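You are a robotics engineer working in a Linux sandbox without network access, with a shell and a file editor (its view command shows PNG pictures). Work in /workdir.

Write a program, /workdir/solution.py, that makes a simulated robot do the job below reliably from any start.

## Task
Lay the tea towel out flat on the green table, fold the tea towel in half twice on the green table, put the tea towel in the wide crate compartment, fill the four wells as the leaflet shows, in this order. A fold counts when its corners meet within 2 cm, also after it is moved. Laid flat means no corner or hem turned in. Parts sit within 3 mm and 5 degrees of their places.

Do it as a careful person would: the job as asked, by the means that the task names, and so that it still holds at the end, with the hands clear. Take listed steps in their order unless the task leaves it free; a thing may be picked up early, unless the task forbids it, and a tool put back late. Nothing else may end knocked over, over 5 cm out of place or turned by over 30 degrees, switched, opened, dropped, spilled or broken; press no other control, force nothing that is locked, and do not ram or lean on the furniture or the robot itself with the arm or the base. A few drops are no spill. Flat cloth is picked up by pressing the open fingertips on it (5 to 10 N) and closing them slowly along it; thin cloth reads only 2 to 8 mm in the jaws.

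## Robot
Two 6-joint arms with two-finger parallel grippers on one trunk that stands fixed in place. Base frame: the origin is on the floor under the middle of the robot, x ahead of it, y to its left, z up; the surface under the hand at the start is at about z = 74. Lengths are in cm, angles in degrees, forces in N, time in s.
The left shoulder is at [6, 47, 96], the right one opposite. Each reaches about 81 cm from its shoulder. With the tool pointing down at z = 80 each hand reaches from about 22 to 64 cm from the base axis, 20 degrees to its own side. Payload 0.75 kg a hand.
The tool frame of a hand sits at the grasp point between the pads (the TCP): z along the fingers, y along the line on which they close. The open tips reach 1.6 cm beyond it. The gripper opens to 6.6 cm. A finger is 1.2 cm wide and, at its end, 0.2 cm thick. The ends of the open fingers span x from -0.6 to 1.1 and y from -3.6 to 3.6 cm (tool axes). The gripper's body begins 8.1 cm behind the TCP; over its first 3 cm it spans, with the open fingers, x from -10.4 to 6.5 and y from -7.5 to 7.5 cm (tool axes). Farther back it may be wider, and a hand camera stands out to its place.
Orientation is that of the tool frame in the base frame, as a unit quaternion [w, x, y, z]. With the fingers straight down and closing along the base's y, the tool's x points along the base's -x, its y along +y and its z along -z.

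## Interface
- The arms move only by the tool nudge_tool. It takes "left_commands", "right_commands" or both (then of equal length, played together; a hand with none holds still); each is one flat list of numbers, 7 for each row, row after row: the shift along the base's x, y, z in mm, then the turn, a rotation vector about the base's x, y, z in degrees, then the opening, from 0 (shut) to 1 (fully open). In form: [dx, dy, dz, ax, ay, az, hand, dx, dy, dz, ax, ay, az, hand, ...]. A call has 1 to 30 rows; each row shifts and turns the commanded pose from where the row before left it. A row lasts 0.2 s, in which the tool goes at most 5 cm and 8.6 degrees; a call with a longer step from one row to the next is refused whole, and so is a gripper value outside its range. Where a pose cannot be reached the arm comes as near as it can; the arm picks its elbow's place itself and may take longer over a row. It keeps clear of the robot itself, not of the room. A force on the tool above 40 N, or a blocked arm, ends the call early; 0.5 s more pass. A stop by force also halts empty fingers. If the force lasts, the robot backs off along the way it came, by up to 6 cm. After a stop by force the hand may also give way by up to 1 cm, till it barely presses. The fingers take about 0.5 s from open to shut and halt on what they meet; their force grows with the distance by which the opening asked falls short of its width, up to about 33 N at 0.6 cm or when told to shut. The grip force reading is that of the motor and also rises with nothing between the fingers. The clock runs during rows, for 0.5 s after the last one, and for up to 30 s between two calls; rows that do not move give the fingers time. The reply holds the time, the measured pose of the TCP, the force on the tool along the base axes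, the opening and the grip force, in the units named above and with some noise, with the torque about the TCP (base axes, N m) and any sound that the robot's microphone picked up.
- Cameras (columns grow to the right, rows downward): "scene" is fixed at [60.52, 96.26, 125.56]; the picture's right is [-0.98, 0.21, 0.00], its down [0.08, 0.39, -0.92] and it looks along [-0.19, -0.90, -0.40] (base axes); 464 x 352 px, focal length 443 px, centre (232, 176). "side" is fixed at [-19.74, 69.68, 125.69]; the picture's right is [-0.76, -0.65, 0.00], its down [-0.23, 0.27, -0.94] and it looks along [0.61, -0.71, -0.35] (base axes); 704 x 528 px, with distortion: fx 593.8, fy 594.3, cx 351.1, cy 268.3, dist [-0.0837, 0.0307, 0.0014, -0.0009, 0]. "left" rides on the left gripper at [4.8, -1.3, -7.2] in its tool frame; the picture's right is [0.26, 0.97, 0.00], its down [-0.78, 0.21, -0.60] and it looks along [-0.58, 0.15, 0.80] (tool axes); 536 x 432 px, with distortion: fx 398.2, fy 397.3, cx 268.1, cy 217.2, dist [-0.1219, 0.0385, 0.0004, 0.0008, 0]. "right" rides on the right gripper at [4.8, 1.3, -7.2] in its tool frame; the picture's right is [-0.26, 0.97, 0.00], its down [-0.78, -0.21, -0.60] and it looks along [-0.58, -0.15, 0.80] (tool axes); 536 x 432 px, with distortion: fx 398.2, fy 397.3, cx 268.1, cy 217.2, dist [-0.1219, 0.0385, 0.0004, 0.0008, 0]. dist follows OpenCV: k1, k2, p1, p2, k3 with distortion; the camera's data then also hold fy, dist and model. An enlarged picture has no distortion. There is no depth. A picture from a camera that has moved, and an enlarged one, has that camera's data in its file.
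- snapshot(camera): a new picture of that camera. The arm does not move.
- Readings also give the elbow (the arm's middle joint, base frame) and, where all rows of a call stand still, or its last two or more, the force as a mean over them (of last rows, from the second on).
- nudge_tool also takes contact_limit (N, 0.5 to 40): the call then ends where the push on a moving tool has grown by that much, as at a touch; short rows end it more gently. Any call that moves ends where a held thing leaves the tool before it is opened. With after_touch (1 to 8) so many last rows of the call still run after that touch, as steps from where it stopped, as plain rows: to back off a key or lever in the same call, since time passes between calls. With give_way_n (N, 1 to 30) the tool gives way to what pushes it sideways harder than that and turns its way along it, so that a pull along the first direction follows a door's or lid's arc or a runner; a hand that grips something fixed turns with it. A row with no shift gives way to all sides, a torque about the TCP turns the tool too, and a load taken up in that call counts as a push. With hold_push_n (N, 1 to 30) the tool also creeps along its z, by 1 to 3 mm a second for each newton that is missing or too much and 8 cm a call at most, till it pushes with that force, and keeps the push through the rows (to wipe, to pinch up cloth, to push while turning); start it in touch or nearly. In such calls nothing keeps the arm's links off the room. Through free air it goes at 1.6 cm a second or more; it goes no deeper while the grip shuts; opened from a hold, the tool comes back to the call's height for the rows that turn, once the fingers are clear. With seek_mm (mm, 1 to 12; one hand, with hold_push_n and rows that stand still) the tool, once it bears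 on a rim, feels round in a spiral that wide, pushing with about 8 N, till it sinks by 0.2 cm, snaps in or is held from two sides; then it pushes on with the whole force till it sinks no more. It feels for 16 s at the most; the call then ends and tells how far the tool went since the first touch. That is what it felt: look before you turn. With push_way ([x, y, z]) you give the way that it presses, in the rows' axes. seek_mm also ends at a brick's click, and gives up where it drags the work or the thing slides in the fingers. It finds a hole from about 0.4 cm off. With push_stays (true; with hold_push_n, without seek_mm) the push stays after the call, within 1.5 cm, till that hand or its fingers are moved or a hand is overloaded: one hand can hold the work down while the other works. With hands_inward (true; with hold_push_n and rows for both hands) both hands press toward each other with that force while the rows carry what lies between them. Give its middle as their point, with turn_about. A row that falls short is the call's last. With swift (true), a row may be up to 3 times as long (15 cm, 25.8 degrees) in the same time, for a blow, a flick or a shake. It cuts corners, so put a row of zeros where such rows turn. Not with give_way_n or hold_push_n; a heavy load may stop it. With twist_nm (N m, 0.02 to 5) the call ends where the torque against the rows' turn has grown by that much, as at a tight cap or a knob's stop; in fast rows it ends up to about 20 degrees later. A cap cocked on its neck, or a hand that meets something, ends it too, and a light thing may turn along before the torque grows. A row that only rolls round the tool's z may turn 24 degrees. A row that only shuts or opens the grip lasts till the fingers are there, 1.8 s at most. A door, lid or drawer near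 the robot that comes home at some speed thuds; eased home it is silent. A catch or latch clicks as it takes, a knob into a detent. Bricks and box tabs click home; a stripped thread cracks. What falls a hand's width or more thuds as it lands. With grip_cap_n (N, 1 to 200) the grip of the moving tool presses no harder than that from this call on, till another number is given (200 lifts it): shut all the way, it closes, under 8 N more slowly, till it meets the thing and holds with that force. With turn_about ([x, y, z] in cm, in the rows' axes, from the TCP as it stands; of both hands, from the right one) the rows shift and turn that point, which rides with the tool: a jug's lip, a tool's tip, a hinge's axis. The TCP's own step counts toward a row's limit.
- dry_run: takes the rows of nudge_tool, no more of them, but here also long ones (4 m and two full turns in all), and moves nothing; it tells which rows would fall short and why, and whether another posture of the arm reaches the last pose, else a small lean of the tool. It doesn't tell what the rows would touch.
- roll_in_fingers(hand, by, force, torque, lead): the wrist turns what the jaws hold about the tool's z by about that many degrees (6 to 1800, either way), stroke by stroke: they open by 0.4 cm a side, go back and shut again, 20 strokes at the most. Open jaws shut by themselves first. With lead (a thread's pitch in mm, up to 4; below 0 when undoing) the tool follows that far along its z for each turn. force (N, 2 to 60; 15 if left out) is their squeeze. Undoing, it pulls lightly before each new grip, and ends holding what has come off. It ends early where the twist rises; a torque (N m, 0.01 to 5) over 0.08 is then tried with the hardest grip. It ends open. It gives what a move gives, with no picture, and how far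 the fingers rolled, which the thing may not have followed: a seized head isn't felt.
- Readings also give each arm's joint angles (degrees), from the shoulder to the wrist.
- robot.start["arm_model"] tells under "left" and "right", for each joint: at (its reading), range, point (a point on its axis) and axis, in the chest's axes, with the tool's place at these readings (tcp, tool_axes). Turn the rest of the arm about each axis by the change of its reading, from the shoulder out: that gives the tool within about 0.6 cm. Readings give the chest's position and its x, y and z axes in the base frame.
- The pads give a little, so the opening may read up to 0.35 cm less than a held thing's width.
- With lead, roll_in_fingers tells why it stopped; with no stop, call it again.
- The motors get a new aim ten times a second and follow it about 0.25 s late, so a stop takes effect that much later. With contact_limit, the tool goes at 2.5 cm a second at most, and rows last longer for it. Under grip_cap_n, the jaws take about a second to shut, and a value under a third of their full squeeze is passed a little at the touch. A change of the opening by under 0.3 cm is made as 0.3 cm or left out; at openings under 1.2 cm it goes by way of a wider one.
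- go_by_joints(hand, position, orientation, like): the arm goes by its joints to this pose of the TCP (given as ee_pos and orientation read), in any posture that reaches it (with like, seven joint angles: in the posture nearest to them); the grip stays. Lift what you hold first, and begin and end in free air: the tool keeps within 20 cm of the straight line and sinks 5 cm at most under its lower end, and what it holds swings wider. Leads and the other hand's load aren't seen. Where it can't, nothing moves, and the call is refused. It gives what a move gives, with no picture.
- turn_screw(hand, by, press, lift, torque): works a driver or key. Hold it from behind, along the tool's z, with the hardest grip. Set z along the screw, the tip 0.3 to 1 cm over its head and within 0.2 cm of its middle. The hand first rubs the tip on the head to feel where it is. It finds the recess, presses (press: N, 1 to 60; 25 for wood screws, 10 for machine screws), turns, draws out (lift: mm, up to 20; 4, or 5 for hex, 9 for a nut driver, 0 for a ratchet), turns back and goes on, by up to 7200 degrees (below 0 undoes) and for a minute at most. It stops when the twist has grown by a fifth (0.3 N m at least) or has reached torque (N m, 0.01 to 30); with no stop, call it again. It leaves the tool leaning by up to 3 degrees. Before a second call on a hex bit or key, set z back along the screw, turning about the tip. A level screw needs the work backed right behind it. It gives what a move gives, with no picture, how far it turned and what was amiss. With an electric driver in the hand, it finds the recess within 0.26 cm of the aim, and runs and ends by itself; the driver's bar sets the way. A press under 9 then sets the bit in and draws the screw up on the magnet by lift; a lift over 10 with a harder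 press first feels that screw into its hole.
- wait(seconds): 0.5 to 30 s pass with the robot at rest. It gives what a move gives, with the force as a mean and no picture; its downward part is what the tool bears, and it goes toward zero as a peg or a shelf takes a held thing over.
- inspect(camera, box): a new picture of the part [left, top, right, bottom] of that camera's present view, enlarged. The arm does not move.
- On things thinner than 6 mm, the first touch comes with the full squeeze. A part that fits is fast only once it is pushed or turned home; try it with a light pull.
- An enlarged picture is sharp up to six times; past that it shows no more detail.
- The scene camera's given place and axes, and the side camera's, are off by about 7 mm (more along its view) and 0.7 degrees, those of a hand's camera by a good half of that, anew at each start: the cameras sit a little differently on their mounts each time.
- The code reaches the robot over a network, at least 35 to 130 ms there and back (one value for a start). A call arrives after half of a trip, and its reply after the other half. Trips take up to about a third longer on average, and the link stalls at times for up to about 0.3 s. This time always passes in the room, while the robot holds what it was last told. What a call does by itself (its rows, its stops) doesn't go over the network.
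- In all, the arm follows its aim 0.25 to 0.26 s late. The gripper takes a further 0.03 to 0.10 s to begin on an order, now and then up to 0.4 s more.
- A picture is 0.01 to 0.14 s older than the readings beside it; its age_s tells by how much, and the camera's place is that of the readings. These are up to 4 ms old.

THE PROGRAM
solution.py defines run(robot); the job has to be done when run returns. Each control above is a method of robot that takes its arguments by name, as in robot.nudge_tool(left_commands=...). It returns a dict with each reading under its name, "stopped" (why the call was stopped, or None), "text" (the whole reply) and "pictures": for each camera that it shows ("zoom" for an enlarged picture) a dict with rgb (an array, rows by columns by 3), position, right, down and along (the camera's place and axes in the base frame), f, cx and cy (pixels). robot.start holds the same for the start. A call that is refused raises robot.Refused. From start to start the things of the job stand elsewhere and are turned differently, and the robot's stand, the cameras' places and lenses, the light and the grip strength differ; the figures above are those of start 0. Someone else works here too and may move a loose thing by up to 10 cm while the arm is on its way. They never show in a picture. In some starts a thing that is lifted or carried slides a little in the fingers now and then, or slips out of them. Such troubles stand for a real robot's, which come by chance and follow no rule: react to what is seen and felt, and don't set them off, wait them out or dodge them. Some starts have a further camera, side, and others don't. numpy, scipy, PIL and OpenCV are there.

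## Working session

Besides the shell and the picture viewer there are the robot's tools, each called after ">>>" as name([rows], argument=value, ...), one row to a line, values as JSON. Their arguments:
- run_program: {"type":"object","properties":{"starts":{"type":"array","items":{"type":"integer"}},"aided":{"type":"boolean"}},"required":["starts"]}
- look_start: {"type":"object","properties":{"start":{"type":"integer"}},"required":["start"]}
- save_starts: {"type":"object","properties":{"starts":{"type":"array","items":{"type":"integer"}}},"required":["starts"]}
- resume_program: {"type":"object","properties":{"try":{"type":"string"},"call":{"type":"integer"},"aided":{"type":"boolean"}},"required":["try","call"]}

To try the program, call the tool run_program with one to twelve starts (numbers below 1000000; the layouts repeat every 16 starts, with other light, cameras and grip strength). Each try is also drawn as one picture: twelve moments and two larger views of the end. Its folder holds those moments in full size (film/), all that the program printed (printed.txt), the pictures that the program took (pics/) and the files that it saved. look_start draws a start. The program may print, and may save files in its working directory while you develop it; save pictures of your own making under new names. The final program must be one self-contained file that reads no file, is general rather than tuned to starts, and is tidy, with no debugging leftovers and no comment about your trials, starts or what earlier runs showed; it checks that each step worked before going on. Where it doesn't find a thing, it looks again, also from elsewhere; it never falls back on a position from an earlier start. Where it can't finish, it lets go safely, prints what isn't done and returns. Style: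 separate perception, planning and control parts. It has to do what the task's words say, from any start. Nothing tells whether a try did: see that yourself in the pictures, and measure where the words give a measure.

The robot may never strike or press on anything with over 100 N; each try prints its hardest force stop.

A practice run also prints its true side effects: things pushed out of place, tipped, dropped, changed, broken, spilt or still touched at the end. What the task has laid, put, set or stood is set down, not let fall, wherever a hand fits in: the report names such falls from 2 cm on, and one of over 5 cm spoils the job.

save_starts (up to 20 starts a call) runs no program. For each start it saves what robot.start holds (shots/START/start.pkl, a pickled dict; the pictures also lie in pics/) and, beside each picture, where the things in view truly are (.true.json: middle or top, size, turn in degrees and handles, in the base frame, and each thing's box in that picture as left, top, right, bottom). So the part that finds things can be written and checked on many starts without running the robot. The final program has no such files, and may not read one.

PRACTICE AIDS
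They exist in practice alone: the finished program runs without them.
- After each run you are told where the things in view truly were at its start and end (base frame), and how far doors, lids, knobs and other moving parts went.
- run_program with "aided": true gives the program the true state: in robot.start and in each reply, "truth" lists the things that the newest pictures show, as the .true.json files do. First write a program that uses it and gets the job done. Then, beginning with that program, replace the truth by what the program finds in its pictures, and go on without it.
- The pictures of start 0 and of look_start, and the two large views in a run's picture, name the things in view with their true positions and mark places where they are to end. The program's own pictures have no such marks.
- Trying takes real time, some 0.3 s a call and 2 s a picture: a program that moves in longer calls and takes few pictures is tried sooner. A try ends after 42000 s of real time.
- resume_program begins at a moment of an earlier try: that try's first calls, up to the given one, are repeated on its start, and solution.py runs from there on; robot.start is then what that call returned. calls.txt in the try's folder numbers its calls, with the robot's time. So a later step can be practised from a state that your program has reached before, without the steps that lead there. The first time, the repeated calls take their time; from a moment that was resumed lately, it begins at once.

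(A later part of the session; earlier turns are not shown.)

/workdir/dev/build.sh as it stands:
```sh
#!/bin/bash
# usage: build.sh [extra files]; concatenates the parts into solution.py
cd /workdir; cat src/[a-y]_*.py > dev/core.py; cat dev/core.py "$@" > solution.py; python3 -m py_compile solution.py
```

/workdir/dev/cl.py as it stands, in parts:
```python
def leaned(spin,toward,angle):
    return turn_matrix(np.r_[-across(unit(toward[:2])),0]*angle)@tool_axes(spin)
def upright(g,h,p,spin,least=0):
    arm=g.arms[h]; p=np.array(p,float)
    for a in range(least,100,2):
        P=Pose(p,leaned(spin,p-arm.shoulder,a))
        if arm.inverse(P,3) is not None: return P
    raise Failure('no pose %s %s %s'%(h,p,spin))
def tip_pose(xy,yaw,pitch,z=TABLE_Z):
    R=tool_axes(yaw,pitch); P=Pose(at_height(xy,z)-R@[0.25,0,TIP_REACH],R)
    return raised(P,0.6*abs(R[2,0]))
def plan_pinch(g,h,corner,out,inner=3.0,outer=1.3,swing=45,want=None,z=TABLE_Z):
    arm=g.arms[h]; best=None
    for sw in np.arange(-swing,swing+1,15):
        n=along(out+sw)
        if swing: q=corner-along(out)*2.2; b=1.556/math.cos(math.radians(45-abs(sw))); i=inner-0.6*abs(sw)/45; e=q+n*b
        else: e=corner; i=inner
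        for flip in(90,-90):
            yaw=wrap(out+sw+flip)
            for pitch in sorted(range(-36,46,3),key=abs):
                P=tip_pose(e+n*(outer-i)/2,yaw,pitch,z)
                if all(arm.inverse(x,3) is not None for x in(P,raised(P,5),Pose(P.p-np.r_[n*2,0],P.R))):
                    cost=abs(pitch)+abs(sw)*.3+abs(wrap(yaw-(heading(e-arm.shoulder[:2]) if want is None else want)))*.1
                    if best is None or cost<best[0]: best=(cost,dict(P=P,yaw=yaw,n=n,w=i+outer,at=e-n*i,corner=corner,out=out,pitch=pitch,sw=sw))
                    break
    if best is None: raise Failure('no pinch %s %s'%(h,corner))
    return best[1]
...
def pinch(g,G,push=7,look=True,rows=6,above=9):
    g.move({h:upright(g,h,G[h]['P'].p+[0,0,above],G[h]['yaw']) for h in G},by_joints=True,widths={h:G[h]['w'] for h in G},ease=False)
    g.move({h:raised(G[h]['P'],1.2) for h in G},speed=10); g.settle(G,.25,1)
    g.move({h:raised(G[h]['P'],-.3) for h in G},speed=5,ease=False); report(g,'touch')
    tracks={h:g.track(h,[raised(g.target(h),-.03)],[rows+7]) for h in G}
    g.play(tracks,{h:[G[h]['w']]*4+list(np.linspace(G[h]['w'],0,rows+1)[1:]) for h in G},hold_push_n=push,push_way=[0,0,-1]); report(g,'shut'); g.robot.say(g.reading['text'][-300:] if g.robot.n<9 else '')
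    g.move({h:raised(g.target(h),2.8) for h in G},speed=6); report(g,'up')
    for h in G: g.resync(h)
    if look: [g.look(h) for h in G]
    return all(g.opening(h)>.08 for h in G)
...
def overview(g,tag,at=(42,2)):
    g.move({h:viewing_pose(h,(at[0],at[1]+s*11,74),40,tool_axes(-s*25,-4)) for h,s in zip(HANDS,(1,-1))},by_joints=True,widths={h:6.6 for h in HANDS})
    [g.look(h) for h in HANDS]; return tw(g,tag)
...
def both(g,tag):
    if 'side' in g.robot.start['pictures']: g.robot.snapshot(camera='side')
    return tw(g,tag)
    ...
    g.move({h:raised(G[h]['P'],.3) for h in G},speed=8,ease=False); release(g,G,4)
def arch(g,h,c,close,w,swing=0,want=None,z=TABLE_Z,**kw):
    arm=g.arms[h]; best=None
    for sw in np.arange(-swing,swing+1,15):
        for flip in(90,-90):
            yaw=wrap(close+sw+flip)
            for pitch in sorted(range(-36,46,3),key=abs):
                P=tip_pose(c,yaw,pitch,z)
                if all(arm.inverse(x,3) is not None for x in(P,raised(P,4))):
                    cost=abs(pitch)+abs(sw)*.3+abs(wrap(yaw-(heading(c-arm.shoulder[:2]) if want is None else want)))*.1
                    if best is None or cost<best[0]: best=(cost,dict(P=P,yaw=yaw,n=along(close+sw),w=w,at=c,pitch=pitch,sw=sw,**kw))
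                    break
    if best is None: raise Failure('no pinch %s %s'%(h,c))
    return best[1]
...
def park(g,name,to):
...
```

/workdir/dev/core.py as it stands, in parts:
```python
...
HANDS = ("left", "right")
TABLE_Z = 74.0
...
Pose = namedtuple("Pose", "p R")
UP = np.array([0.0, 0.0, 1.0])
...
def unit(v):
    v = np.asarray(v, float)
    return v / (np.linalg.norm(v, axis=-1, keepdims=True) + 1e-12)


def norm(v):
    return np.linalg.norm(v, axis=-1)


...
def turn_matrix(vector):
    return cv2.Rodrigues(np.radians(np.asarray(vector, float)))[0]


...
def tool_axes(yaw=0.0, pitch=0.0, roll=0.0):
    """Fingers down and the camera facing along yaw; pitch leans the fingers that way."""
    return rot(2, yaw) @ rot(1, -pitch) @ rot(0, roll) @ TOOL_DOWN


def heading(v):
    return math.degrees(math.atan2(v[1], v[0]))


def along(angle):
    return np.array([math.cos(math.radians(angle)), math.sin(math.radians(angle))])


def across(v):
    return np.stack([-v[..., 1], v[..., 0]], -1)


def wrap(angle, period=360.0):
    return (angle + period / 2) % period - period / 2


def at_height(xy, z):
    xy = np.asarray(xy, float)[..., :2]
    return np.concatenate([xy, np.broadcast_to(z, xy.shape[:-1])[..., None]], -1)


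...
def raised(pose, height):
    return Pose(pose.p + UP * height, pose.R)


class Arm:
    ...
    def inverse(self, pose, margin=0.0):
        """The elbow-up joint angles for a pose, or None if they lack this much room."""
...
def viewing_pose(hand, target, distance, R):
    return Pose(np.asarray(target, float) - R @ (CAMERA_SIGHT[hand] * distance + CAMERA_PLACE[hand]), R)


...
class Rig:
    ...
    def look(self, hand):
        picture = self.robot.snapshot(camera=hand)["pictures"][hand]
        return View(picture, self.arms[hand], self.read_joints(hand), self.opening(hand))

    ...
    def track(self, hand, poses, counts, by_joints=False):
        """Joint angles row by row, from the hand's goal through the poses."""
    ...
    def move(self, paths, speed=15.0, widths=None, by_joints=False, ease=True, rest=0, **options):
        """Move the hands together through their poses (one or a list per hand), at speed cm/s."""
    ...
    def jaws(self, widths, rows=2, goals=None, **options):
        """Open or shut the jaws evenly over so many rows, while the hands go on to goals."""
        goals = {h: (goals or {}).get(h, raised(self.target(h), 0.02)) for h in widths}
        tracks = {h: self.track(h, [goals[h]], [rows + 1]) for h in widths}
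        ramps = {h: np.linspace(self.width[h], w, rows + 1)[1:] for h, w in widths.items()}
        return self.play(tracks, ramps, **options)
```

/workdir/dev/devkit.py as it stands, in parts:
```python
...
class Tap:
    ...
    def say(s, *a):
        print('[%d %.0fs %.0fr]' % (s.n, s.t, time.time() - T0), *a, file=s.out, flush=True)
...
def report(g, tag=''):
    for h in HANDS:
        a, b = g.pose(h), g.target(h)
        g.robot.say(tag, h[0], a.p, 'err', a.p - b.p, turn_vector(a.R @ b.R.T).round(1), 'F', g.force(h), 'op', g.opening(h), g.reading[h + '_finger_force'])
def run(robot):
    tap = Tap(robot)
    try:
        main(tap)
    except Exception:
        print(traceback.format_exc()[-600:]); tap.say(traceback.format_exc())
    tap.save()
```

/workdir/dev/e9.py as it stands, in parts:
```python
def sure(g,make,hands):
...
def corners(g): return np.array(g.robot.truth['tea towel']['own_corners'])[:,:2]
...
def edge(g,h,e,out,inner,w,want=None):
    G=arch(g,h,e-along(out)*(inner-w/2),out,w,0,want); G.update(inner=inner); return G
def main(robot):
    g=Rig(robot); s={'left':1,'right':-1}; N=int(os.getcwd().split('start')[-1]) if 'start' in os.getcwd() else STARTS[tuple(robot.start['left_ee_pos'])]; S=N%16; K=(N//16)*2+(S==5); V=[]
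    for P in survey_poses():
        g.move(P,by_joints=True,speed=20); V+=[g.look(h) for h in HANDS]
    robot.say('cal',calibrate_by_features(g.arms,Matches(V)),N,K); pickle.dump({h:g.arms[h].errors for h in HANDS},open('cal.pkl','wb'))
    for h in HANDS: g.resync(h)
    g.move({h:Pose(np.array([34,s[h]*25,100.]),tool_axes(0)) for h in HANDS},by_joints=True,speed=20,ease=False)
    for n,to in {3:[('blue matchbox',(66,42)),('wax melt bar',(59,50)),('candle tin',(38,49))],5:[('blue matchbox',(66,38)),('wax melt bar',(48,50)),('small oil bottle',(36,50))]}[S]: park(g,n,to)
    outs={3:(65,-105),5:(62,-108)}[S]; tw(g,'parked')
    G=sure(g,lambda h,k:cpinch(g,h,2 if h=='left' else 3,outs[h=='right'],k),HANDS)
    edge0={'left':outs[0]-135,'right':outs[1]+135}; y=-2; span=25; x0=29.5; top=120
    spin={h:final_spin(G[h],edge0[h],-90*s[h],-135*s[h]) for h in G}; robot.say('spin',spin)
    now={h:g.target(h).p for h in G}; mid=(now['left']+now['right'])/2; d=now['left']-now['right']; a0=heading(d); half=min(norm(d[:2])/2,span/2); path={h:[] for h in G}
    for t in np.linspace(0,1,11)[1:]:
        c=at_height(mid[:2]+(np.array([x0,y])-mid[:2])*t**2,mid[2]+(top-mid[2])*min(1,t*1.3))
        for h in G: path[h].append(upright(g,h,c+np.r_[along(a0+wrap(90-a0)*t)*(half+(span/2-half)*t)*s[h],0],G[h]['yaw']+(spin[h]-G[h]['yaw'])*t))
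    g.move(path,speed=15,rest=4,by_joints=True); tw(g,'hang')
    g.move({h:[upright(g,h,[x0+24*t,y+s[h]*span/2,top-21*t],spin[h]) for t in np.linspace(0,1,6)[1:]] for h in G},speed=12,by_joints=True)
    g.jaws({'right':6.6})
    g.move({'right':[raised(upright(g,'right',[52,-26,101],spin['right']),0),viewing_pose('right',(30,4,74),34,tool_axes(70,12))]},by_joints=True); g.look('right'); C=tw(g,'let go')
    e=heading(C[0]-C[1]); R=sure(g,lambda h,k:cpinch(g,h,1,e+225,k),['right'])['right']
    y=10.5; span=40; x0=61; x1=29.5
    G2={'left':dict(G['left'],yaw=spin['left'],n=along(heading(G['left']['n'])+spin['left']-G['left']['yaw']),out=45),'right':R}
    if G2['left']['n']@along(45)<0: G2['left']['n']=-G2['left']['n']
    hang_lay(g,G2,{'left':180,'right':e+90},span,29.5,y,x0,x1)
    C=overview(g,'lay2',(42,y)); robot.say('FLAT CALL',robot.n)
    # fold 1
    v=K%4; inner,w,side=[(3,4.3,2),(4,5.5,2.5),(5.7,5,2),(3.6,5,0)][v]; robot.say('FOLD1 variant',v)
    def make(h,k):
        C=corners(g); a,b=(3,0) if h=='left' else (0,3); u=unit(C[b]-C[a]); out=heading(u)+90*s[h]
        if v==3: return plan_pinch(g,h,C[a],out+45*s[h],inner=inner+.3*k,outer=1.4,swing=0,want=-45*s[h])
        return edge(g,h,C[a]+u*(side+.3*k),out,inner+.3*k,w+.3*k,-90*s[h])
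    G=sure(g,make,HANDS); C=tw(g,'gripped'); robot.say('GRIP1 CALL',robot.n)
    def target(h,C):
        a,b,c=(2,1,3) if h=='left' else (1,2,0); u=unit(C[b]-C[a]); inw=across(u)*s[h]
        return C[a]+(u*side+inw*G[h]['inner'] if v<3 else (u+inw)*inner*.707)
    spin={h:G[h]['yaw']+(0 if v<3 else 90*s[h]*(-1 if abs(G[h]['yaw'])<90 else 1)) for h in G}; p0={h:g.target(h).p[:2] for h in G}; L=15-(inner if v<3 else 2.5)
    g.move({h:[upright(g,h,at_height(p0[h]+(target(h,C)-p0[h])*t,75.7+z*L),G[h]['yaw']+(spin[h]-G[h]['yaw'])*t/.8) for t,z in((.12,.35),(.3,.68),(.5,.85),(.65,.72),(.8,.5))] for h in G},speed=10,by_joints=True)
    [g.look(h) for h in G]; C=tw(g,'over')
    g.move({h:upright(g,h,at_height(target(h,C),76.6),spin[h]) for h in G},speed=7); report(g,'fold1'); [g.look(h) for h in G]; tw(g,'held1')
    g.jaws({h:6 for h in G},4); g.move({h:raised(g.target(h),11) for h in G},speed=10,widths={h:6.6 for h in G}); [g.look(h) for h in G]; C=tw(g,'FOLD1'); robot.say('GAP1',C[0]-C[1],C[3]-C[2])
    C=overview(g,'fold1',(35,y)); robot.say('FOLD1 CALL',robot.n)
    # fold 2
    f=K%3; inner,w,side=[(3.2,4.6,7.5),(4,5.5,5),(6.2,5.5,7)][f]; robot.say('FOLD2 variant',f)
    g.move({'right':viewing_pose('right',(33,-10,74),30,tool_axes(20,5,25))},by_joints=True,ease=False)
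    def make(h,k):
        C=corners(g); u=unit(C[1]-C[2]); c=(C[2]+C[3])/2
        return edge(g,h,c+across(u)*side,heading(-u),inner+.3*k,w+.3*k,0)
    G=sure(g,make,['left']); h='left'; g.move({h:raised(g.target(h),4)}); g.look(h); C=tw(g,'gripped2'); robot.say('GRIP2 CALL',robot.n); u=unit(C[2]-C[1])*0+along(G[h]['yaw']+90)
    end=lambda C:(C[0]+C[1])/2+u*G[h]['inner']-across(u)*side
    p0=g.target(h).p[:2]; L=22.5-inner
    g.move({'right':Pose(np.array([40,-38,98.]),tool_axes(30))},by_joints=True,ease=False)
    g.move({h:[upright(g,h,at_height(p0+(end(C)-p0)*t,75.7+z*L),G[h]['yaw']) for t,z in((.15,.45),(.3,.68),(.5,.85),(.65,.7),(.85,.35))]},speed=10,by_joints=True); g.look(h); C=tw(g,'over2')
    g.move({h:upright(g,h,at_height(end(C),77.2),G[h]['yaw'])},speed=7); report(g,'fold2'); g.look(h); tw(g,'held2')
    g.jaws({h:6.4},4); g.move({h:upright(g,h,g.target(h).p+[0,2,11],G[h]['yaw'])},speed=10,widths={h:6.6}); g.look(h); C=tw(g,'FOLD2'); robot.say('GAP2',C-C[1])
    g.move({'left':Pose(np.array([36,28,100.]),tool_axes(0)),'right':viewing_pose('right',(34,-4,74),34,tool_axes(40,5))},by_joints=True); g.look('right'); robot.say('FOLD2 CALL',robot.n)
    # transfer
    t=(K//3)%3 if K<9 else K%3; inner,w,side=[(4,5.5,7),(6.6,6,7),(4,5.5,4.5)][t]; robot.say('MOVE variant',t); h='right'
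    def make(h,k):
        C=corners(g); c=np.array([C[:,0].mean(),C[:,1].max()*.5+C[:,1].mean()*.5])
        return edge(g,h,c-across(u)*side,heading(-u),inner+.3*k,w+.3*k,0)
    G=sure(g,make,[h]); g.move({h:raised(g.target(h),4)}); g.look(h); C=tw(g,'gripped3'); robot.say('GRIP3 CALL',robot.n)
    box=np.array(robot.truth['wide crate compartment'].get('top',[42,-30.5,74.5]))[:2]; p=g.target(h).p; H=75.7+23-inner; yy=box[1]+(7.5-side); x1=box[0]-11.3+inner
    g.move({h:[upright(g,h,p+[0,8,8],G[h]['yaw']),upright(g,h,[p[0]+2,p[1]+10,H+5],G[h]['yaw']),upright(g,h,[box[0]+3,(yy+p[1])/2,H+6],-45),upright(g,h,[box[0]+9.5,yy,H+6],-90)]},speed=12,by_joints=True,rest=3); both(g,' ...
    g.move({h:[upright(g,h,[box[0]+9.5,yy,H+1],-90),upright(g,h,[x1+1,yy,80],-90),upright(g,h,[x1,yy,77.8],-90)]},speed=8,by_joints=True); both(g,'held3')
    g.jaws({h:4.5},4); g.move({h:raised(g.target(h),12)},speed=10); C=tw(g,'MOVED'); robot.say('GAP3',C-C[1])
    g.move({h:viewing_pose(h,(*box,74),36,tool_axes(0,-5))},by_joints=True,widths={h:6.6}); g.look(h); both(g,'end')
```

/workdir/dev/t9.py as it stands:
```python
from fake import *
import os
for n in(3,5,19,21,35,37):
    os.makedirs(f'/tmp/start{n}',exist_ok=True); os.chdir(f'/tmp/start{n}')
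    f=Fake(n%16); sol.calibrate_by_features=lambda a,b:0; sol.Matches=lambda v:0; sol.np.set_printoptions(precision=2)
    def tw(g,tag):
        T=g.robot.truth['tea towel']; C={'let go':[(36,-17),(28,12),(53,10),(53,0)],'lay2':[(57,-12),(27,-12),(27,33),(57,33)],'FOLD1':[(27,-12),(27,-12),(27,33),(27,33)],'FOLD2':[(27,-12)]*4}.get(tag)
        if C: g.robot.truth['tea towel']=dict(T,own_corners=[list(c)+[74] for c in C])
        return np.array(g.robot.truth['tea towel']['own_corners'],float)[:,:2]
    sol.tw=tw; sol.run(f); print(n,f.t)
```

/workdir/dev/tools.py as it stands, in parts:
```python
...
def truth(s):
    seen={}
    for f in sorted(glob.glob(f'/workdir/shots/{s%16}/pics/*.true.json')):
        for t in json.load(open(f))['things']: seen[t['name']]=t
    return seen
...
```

View /workdir/view/a.png

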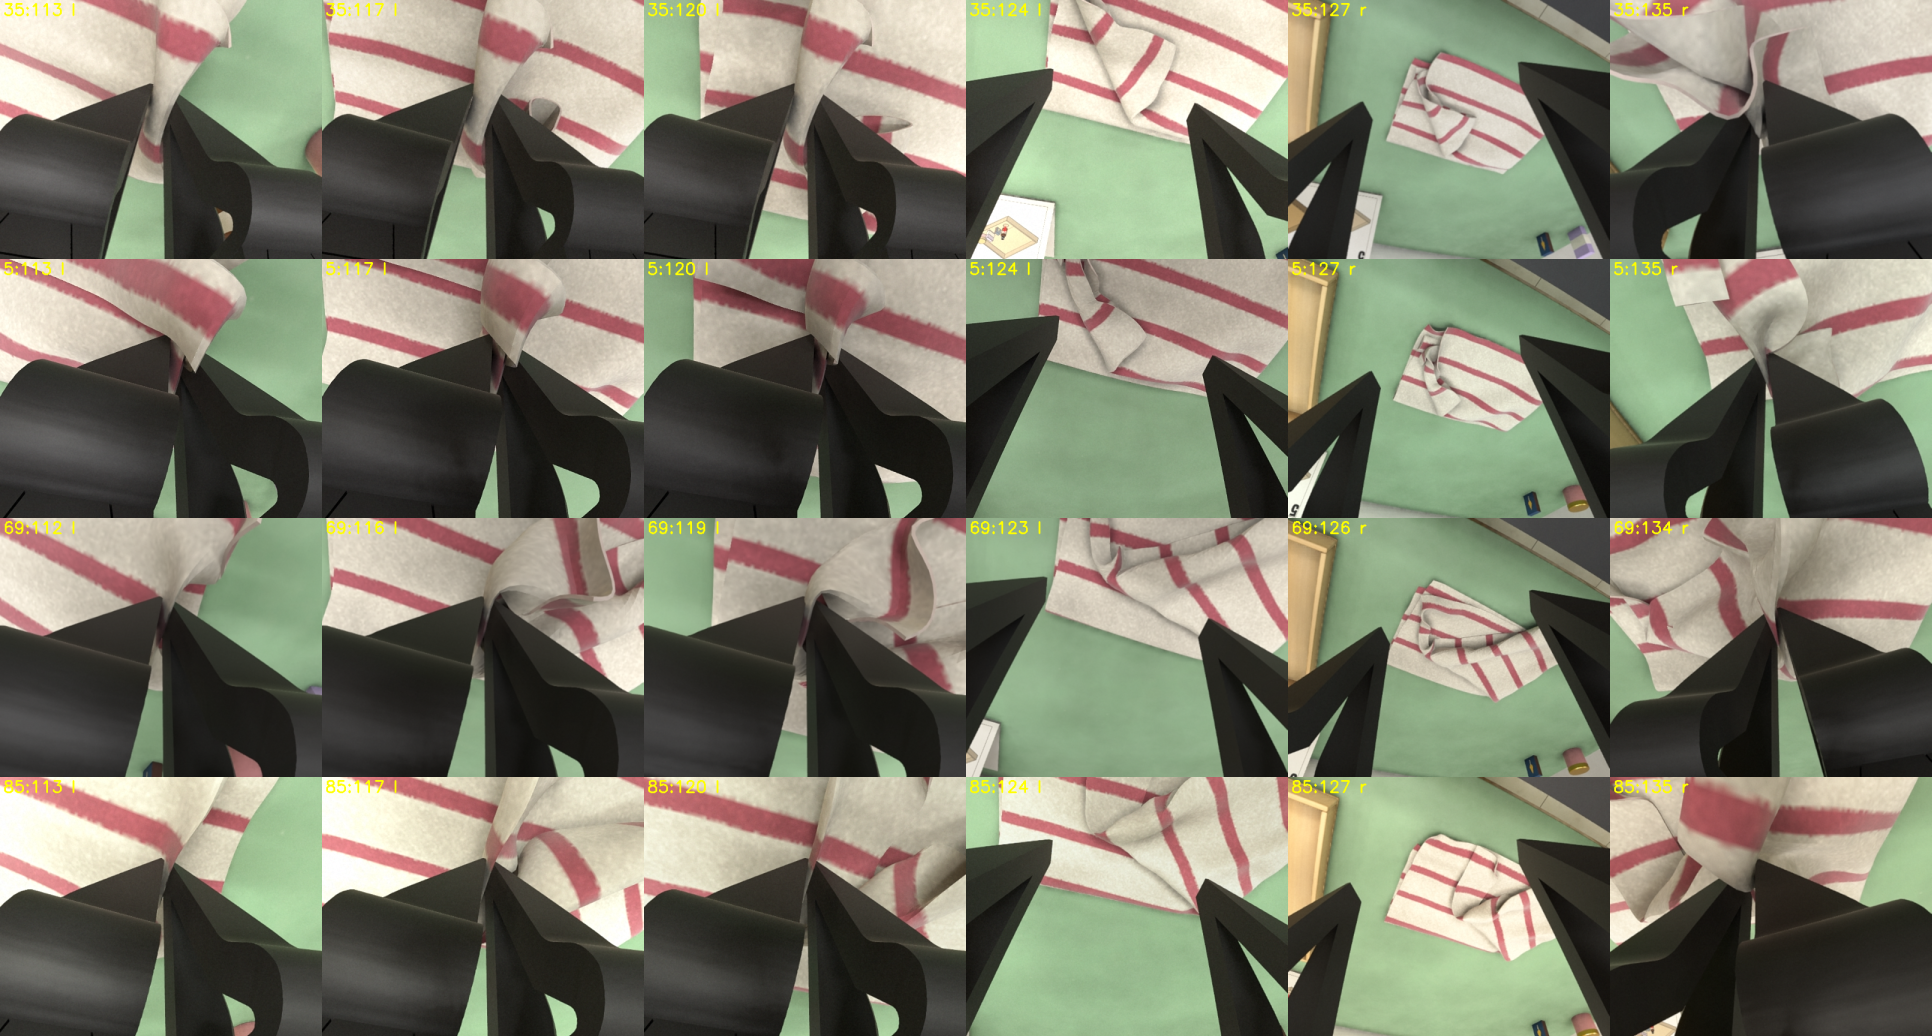

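```bash
cd /workdir; python3 - <<'E'
s=open('dev/e9.py').read()
head=s[:s.index("    # fold 1")].replace("y=10.5; span=40; x0=61; x1=29.5","y=7.5; span=40; x0=61; x1=29.5")
head=head.replace("    for n,to in {3:","    for n,to in {3:").replace("[S]: park(g,n,to)","[S]:\n        park(g,n,to)\n        if n=='candle tin':\n            g.move({'left':viewing_pose('left',(44,38,74),40,tool_axes(0,-10))},by_joints=True); g.look('left')\n            if norm(np.array(robot.truth[n]['centre'][:2])-to)>4: park(g,n,to)")
tail='''    # fold 1
    alpha=K%2 if K<6 else (K+1)%2; tilt=(0,3,3)[K%3]; plow=(1,1,0)[K%3]; robot.say('variant alpha',alpha,'tilt',tilt,'plow',plow); phi=20
    def make(h,k):
        C=corners(g); near,far=(C[1]+C[2])/2,(C[0]+C[3])/2; u=unit(far-near); v=unit(C[2]+C[3]-C[0]-C[1])
        return arch(g,h,far-u*(2.5+.4*k) if h=='left' else near+u*(2.5+.4*k),heading(v),5.4,0,0)
    G=sure(g,make,HANDS); tw(g,'gripped'); robot.say('GRIP1 CALL',robot.n)
    c=np.array([41.5,5.]); way=along(phi)*(-1 if alpha else 1)
    spin=centre_fold(g,G,19.8,c+way*(11.25-2.7),way,90+phi)
    wipe(g,{h:way for h in G}); [g.look(h) for h in G]; C=tw(g,'FOLD1'); robot.say('GAP1',C[0]-C[3],C[1]-C[2])
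    C=overview(g,'fold1',(41,5)); robot.say('FOLD1 CALL',robot.n)
    # fold 2
    def make(h,k):
        C=corners(g); v=unit(C[0]+C[3]-C[1]-C[2]); o=across(v); o=o*np.sign(-o@way); m=C.mean(0); out=max((C-m)@o)
        if (h=='right')!=bool(alpha): return scoop(g,h,m+o*out*.5,heading(o),3.8+.3*k,5.8,tilt,plow,-90)
        return arch(g,h,m-o*(22.2-2.2),heading(v),5.4,0,0,least=20 if alpha else 0)
    G=sure(g,make,HANDS); [g.look(h) for h in G]; tw(g,'gripped2'); robot.say('GRIP2 CALL',robot.n)
    way=np.array([-1.,0]); centre_fold(g,G,13,np.array([36.,-1]),way,90)
    wipe(g,{h:np.array([0,s[h]*1.]) if 'inner' in G[h] else way for h in G}); [g.look(h) for h in G]; C=tw(g,'FOLD2'); robot.say('GAP2',C-C.mean(0))
    g.move({'left':viewing_pose('left',(41,2,74),30,tool_axes(-40,5)),'right':Pose(np.array([36,-28,100.]),tool_axes(0))},by_joints=True,widths={h:6.6 for h in HANDS}); g.look('left')
    g.move({'left':Pose(np.array([36,28,100.]),tool_axes(0)),'right':viewing_pose('right',(41,-4,74),30,tool_axes(40,5))},by_joints=True); g.look('right'); robot.say('FOLD2 CALL',robot.n)
    # transfer
    h='right'; side=7.3; inner=4
    def make(h,k):
        C=corners(g); m=C.mean(0); e=np.array([m[0]-side,m[1]-22.3 if alpha else C[:,1].min()*.5+m[1]*.5])
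        return scoop(g,h,e,-90,inner+.3*k,6.2,tilt*1.5,plow,0)
    G=sure(g,make,[h]); g.look(h); C=tw(g,'gripped3'); robot.say('GRIP3 CALL',robot.n)
    box=np.array([42,-30.5]); p=g.target(h).p; H=75.7+22.5-inner; yy=box[1]; x1=box[0]-11.3+inner; y0=G[h]['yaw']
    g.move({h:[upright(g,h,p+[0,4,6],y0),upright(g,h,[p[0],p[1]+12,H+1],y0),upright(g,h,[p[0]+1,p[1]+8,H+6],y0),upright(g,h,[box[0]+5,(yy+p[1])/2,H+6],y0-45),upright(g,h,[box[0]+11.5,yy,H+6],y0-90)]},speed=12,by_joints=True,rest=3); both(g,'hang3'); g.look(h)
    lean=lambda x,z,a:Pose(np.array([x,yy,z]),leaned(y0-90,np.array([1.,0]),a))
    g.move({h:[lean(box[0]+11.5,H+1.5,0),lean(box[0]+2,H-6,12),lean(x1+1,81,24),lean(x1-.5,77.2,24)]},speed=8,by_joints=True); both(g,'held3'); g.look(h)
    g.jaws({h:2.6},3); g.move({h:[lean(x1-2.5,77.6,24),lean(x1-4,88,12)]},speed=8); C=tw(g,'MOVED'); robot.say('GAP3',C-C.mean(0))
    g.move({h:viewing_pose(h,(*box,74),36,tool_axes(0,-5))},by_joints=True,widths={h:6.6}); g.look(h); both(g,'end')
def scoop(g,h,e,out,inner,w,tilt,plow,want):
    G=edge(g,h,e,out,inner,w,want); n=along(out); Rt=turn_matrix(np.r_[across(n),0]*tilt); tip=at_height(G['at'],TABLE_Z); P=G['P']
    G['P']=raised(Pose(tip+Rt@(P.p-tip),Rt@P.R),math.sin(math.radians(tilt))*(w/2)); G['shift']=np.r_[-n*plow*w/2,-math.sin(math.radians(tilt))*w/2]
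    return G
def centre_fold(g,G,length,end,way,pair):
    s={'left':1,'right':-1}; now={h:g.target(h).p for h in G}; mid=(now['left']+now['right'])/2; d=now['left']-now['right']; a0=heading(d); half=norm(d[:2])/2+.3; turn=wrap(pair-a0)
    at=lambda c,z,t:{h:upright(g,h,at_height(c+along(a0+turn*t)*half*s[h],z),G[h]['yaw']+turn*t,int(G[h].get('least',0)*(1-t))) for h in G}
    top=75.6+length; start=end-way*(length+3)
    poses=[at(mid[:2],mid[2]+(top+2-mid[2])*t,0) for t in(.5,1)]+[at(mid[:2]+(start-mid[:2])*t,top+2.5,t) for t in np.linspace(0,1,7)[1:]]
    g.move({h:[p[h] for p in poses] for h in G},speed=12,by_joints=True,rest=4); report(g,'hung'); both(g,'hung')
    poses=[at(start+way*x,z,1) for x,z in((0,top+.8),(5,top-2.2),(4+length*.5,top-length*.5),(length+2,78),(length+3,76.6))]
    g.move({h:[p[h] for p in poses] for h in G},speed=9,by_joints=True); report(g,'laid'); tw(g,'laid')
def wipe(g,ways):
    g.jaws({h:3 for h in ways},3)
    def on(h,d,z):
        T=g.target(h); p=T.p+np.r_[ways[h]*d,z]
        return Pose(p,T.R) if g.arms[h].inverse(Pose(p,T.R),1) is not None else upright(g,h,p,heading(-T.R[:,0]))
    g.move({h:[on(h,4.5,0),on(h,5,3),on(h,1,11)] for h in ways},speed=9,by_joints=True); g.jaws({h:6.6 for h in ways},1)
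'''
open('dev/e10.py','w').write(head+tail)
c=open('dev/cl.py').read()
c=c.replace("tracks={h:g.track(h,[raised(g.target(h),-.03)],[rows+7]) for h in G}","""tracks={}
    for h in G:
        T=g.target(h); E=Pose(T.p+G[h].get('shift',0)-UP*.02,T.R); tracks[h]=g.track(h,[raised(T,-.01),E,raised(E,-.01)],[3,rows,3])""").replace("[G[h]['w']]*4+list","[G[h]['w']]*3+list")
c=c.replace("def arch(g,h,c,close,w,swing=0,want=None,z=TABLE_Z,**kw):","def arch(g,h,c,close,w,swing=0,want=None,z=TABLE_Z,**kw):\n    least=kw.get('least',0)").replace("""            for pitch in sorted(range(-36,46,3),key=abs):
                P=tip_pose(c,yaw,pitch,z)""","""            for pitch in sorted(range(least or -36,46,3),key=abs):
                P=tip_pose(c,yaw,pitch,z)""").replace("cost=abs(pitch)+abs(sw)*.3+abs(wrap(yaw-(heading(c-arm.shoulder[:2]) if want is None else want)))*.1","cost=abs(pitch)+abs(sw)*.3+abs(wrap(yaw-(heading(c-arm.shoulder[:2]) if want is None else want)))*(.1 if want is None else 1)")
c=c.replace("upright(g,h,G[h]['P'].p+[0,0,above],G[h]['yaw'])","upright(g,h,G[h]['P'].p+[0,0,above],G[h]['yaw'],G[h].get('least',0))")
open('dev/cl.py','w').write(c)
t=open('dev/t9.py').read()
t=t[:t.index("    def tw")]+'''    K=(n//16)*2+(n%16==5); alpha=K%2 if K<6 else (K+1)%2; w=sol.along(20)*(-1 if alpha else 1); o=np.array([41.5,5])-w*11.25; v=sol.along(110)*15
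    def tw(g,tag):
        T=g.robot.truth['tea towel']; C={'let go':[(36,-17),(28,12),(53,10),(53,0)],'lay2':[(58,-15),(28,-15),(28,30),(58,30)],'FOLD1':[o+v,o-v,o-v,o+v],'FOLD2':[(49,11 if alpha else -12)]*4}.get(tag)
        if C: g.robot.truth['tea towel']=dict(T,own_corners=[list(c)+[74] for c in C])
        return np.array(g.robot.truth['tea towel']['own_corners'],float)[:,:2]
    sol.tw=tw; sol.run(f); print(n,f.t)
'''
open('dev/t9.py','w').write(t)
E
dev/build.sh dev/devkit.py dev/cals.py dev/model.py dev/cl.py dev/e10.py; cd dev; python3 t9.py 2>&1 | cut -c1-200; grep -E "TRY|variant" /tmp/start{3,5}/dev.txt | cut -c1-150
```

```text
)[1:]]
                                                                  ~~^^^^^^^^^^^^^^^^^^^^^^^^^^^^^^^^^^^^^
  File "/workdir/solution.py", line 744, in <lambda>
    at=lambda c,z,t:{h:upright(g,h,at_height(c+along(a0+turn*t)*half*s[h],z),G[h]['yaw']+turn*t,int(G[h].get('least',0)*(1-t))) for h in G}
                       ~~~~~~~^^^^^^^^^^^^^^^^^^^^^^^^^^^^^^^^^^^^^^^^^^^^^^^^^^^^^^^^^^^^^^^^^^^^^^^^^^^^^^^^^^^^^^^^^^^^^^^^^
  File "/workdir/solution.py", line 536, in upright
    raise Failure('no pose %s %s %s'%(h,p,spin))
sol.Failure: no pose left [23.79 11.98 97.9 ] 110.24154289565467

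3 139.2
5 230.4
)[1:]]
                                                                  ~~^^^^^^^^^^^^^^^^^^^^^^^^^^^^^^^^^^^^^
  File "/workdir/solution.py", line 744, in <lambda>
    at=lambda c,z,t:{h:upright(g,h,at_height(c+along(a0+turn*t)*half*s[h],z),G[h]['yaw']+turn*t,int(G[h].get('least',0)*(1-t))) for h in G}
                       ~~~~~~~^^^^^^^^^^^^^^^^^^^^^^^^^^^^^^^^^^^^^^^^^^^^^^^^^^^^^^^^^^^^^^^^^^^^^^^^^^^^^^^^^^^^^^^^^^^^^^^^^
  File "/workdir/solution.py", line 536, in upright
    raise Failure('no pose %s %s %s'%(h,p,spin))
sol.Failure: no pose left [23.79 11.98 97.9 ] 110.24154289565467

19 139.2
21 230.4
)[1:]]
                                                                  ~~^^^^^^^^^^^^^^^^^^^^^^^^^^^^^^^^^^^^^
  File "/workdir/solution.py", line 744, in <lambda>
    at=lambda c,z,t:{h:upright(g,h,at_height(c+along(a0+turn*t)*half*s[h],z),G[h]['yaw']+turn*t,int(G[h].get('least',0)*(1-t))) for h in G}
                       ~~~~~~~^^^^^^^^^^^^^^^^^^^^^^^^^^^^^^^^^^^^^^^^^^^^^^^^^^^^^^^^^^^^^^^^^^^^^^^^^^^^^^^^^^^^^^^^^^^^^^^^^
  File "/workdir/solution.py", line 536, in upright
    raise Failure('no pose %s %s %s'%(h,p,spin))
sol.Failure: no pose left [23.79 11.98 97.9 ] 110.24154289565467

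35 139.2
37 230.4
/tmp/start3/dev.txt:[62 87s 0r] TRY 0 {'left': (0.2, 4.8, 3), 'right': (0.2, 4.8, 0)}
/tmp/start3/dev.txt:[72 111s 0r] TRY 0 {'right': (0.2, 4.8, 12)}
/tmp/start3/dev.txt:[80 129s 1r] variant alpha 0 tilt 0 plow 1
/tmp/start3/dev.txt:[85 139s 1r] TRY 0 {'left': (0.2, 5.4, 18), 'right': (0.2, 5.4, 6)}
/tmp/start5/dev.txt:[54 73s 1r] TRY 0 {'left': (0.2, 4.8, 6), 'right': (0.2, 4.199999999999999, 12)}
/tmp/start5/dev.txt:[64 97s 1r] TRY 0 {'right': (0.2, 4.8, 12)}
/tmp/start5/dev.txt:[72 115s 1r] variant alpha 1 tilt 3 plow 1
/tmp/start5/dev.txt:[77 125s 1r] TRY 0 {'left': (0.2, 5.4, 18), 'right': (0.2, 5.4, 6)}
/tmp/start5/dev.txt:[94 158s 1r] TRY 0 {'left': (0.2, 5.8, 3), 'right': (0.2, 5.4, 20)}
/tmp/start5/dev.txt:[113 188s 2r] TRY 0 {'right': (0.2, 6.2, 0)}
```

```bash
cd /workdir; sed -i "s/'plow',plow); phi=20/'plow',plow); phi=20 if alpha else 10/; s/c=np.array(\[41.5,5.\]); way/c=np.array([41.5 if alpha else 43,5. if alpha else 7]); way/" dev/e10.py; sed -i "s/w=sol.along(20)\*(-1 if alpha else 1); o=np.array(\[41.5,5\])-w\*11.25; v=sol.along(110)\*15/ph=20 if alpha else 10; w=sol.along(ph)*(-1 if alpha else 1); o=np.array([41.5,5] if alpha else [43,7])-w*11.25; v=sol.along(90+ph)*15/" dev/t9.py; dev/build.sh dev/devkit.py dev/cals.py dev/model.py dev/cl.py dev/e10.py; cd dev; python3 t9.py 2>&1 | cut -c1-200; grep -E "TRY|variant|\] shut" /tmp/start{3,5}/dev.txt | tail -22| cut -c1-130
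```

```text
limit right [ 60.63  70.09  27.63  -0.25  80.66 140.65]
limit right [ 60.21  72.79  22.15  -0.25  83.42 140.23]
limit right [ 60.21  72.79  22.15  -0.25  83.42 140.23]
limit right [ 60.21  72.8   22.15  -0.25  83.42 140.23]
limit right [ 60.21  72.8   22.15  -0.25  83.41 140.23]
limit right [ 60.21  70.32  22.16  -0.25  84.29 140.23]
3 246.0
5 230.4
19 246.0
21 230.4
35 246.0
37 230.4
/tmp/start3/dev.txt:[101 171s 1r] shut l [51.76  8.56 75.28] err [-0.02  0.01 -0.03] [ 0.  0. -0.] F [ 0.4 -0.1 -1. ] op 0.2 0.1
/tmp/start3/dev.txt:[101 171s 1r] shut r [35.68  5.47 75.27] err [-0.02  0.01  0.  ] [ 0. -0. -0.] F [ 0.5 -0.3  0.2] op 0.2 0.0
/tmp/start3/dev.txt:[102 173s 1r] TRY 0 {'left': (0.2, 5.4, 3), 'right': (0.2, 5.8, 0)}
/tmp/start3/dev.txt:[120 202s 1r] shut l [ 36.    27.99 100.02] err [-0.   -0.01  0.02] [-0.  -0.  -0.1] F [ 0.4 -0.1 -1. ] op 6.6
/tmp/start3/dev.txt:[120 202s 1r] shut r [41.95 -8.   75.27] err [-0.  0. -0.] [ 0.   0.1 -0. ] F [ 0.5 -0.3  0.2] op 0.2 0.0
/tmp/start3/dev.txt:[121 204s 1r] TRY 0 {'right': (0.2, 6.2, 0)}
/tmp/start5/dev.txt:[53 71s 1r] shut l [59.38 19.17 75.33] err [-0.03 -0.01 -0.02] [ 0.  0. -0.] F [ 0.4 -0.2  0. ] op 0.2 0.1
/tmp/start5/dev.txt:[53 71s 1r] shut r [51.47 -4.53 75.37] err [-0.02 -0.02 -0.04] [-0.   0.1 -0. ] F [0.3 0.  0.3] op 0.2 0.1
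/tmp/start5/dev.txt:[54 73s 1r] TRY 0 {'left': (0.2, 4.8, 6), 'right': (0.2, 4.199999999999999, 12)}
/tmp/start5/dev.txt:[63 96s 1r] shut l [53.51 10.5  99.01] err [ 0.01 -0.    0.01] [-0.1  0.   0. ] F [ 0.4 -0.2  0. ] op 0.2 0.1
/tmp/start5/dev.txt:[63 96s 1r] shut r [28.85 11.48 75.47] err [0.03 0.05 0.06] [ 0.1  0.1 -0. ] F [0.3 0.  0.3] op 0.2 0.1
/tmp/start5/dev.txt:[64 97s 1r] TRY 0 {'right': (0.2, 4.8, 12)}
/tmp/start5/dev.txt:[72 115s 2r] variant alpha 1 tilt 3 plow 1
/tmp/start5/dev.txt:[76 124s 2r] shut l [55.25  7.52 75.45] err [ 0.01  0.02 -0.  ] [ 0. -0.  0.] F [ 0.4 -0.2  0. ] op 0.2 0.1
/tmp/start5/dev.txt:[76 124s 2r] shut r [30.61  7.61 75.49] err [0.02 0.11 0.14] [ 0.1 -0.2  0.1] F [0.3 0.  0.3] op 0.2 0.1
/tmp/start5/dev.txt:[77 125s 2r] TRY 0 {'left': (0.2, 5.4, 18), 'right': (0.2, 5.4, 6)}
/tmp/start5/dev.txt:[93 157s 2r] shut l [48.62  7.44 75.3 ] err [-0.02  0.02 -0.01] [ 0.  0. -0.] F [ 0.4 -0.2  0. ] op 0.2 0.1
/tmp/start5/dev.txt:[93 157s 2r] shut r [32.96  1.91 75.46] err [-0.02  0.   -0.01] [ 0.   0.1 -0. ] F [0.3 0.  0.3] op 0.2 0.1
/tmp/start5/dev.txt:[94 158s 2r] TRY 0 {'left': (0.2, 5.8, 3), 'right': (0.2, 5.4, 20)}
/tmp/start5/dev.txt:[112 187s 2r] shut l [ 36.08  27.95 100.11] err [ 0.08 -0.05  0.11] [ 0.2 -0.2 -0. ] F [ 0.4 -0.2  0. ] op 6.6
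/tmp/start5/dev.txt:[112 187s 2r] shut r [41.93 -7.46 75.23] err [-0.02 -0.03 -0.04] [-0.   0.1  0. ] F [0.3 0.  0.3] op 0.2 0.1
/tmp/start5/dev.txt:[113 188s 2r] TRY 0 {'right': (0.2, 6.2, 0)}
```

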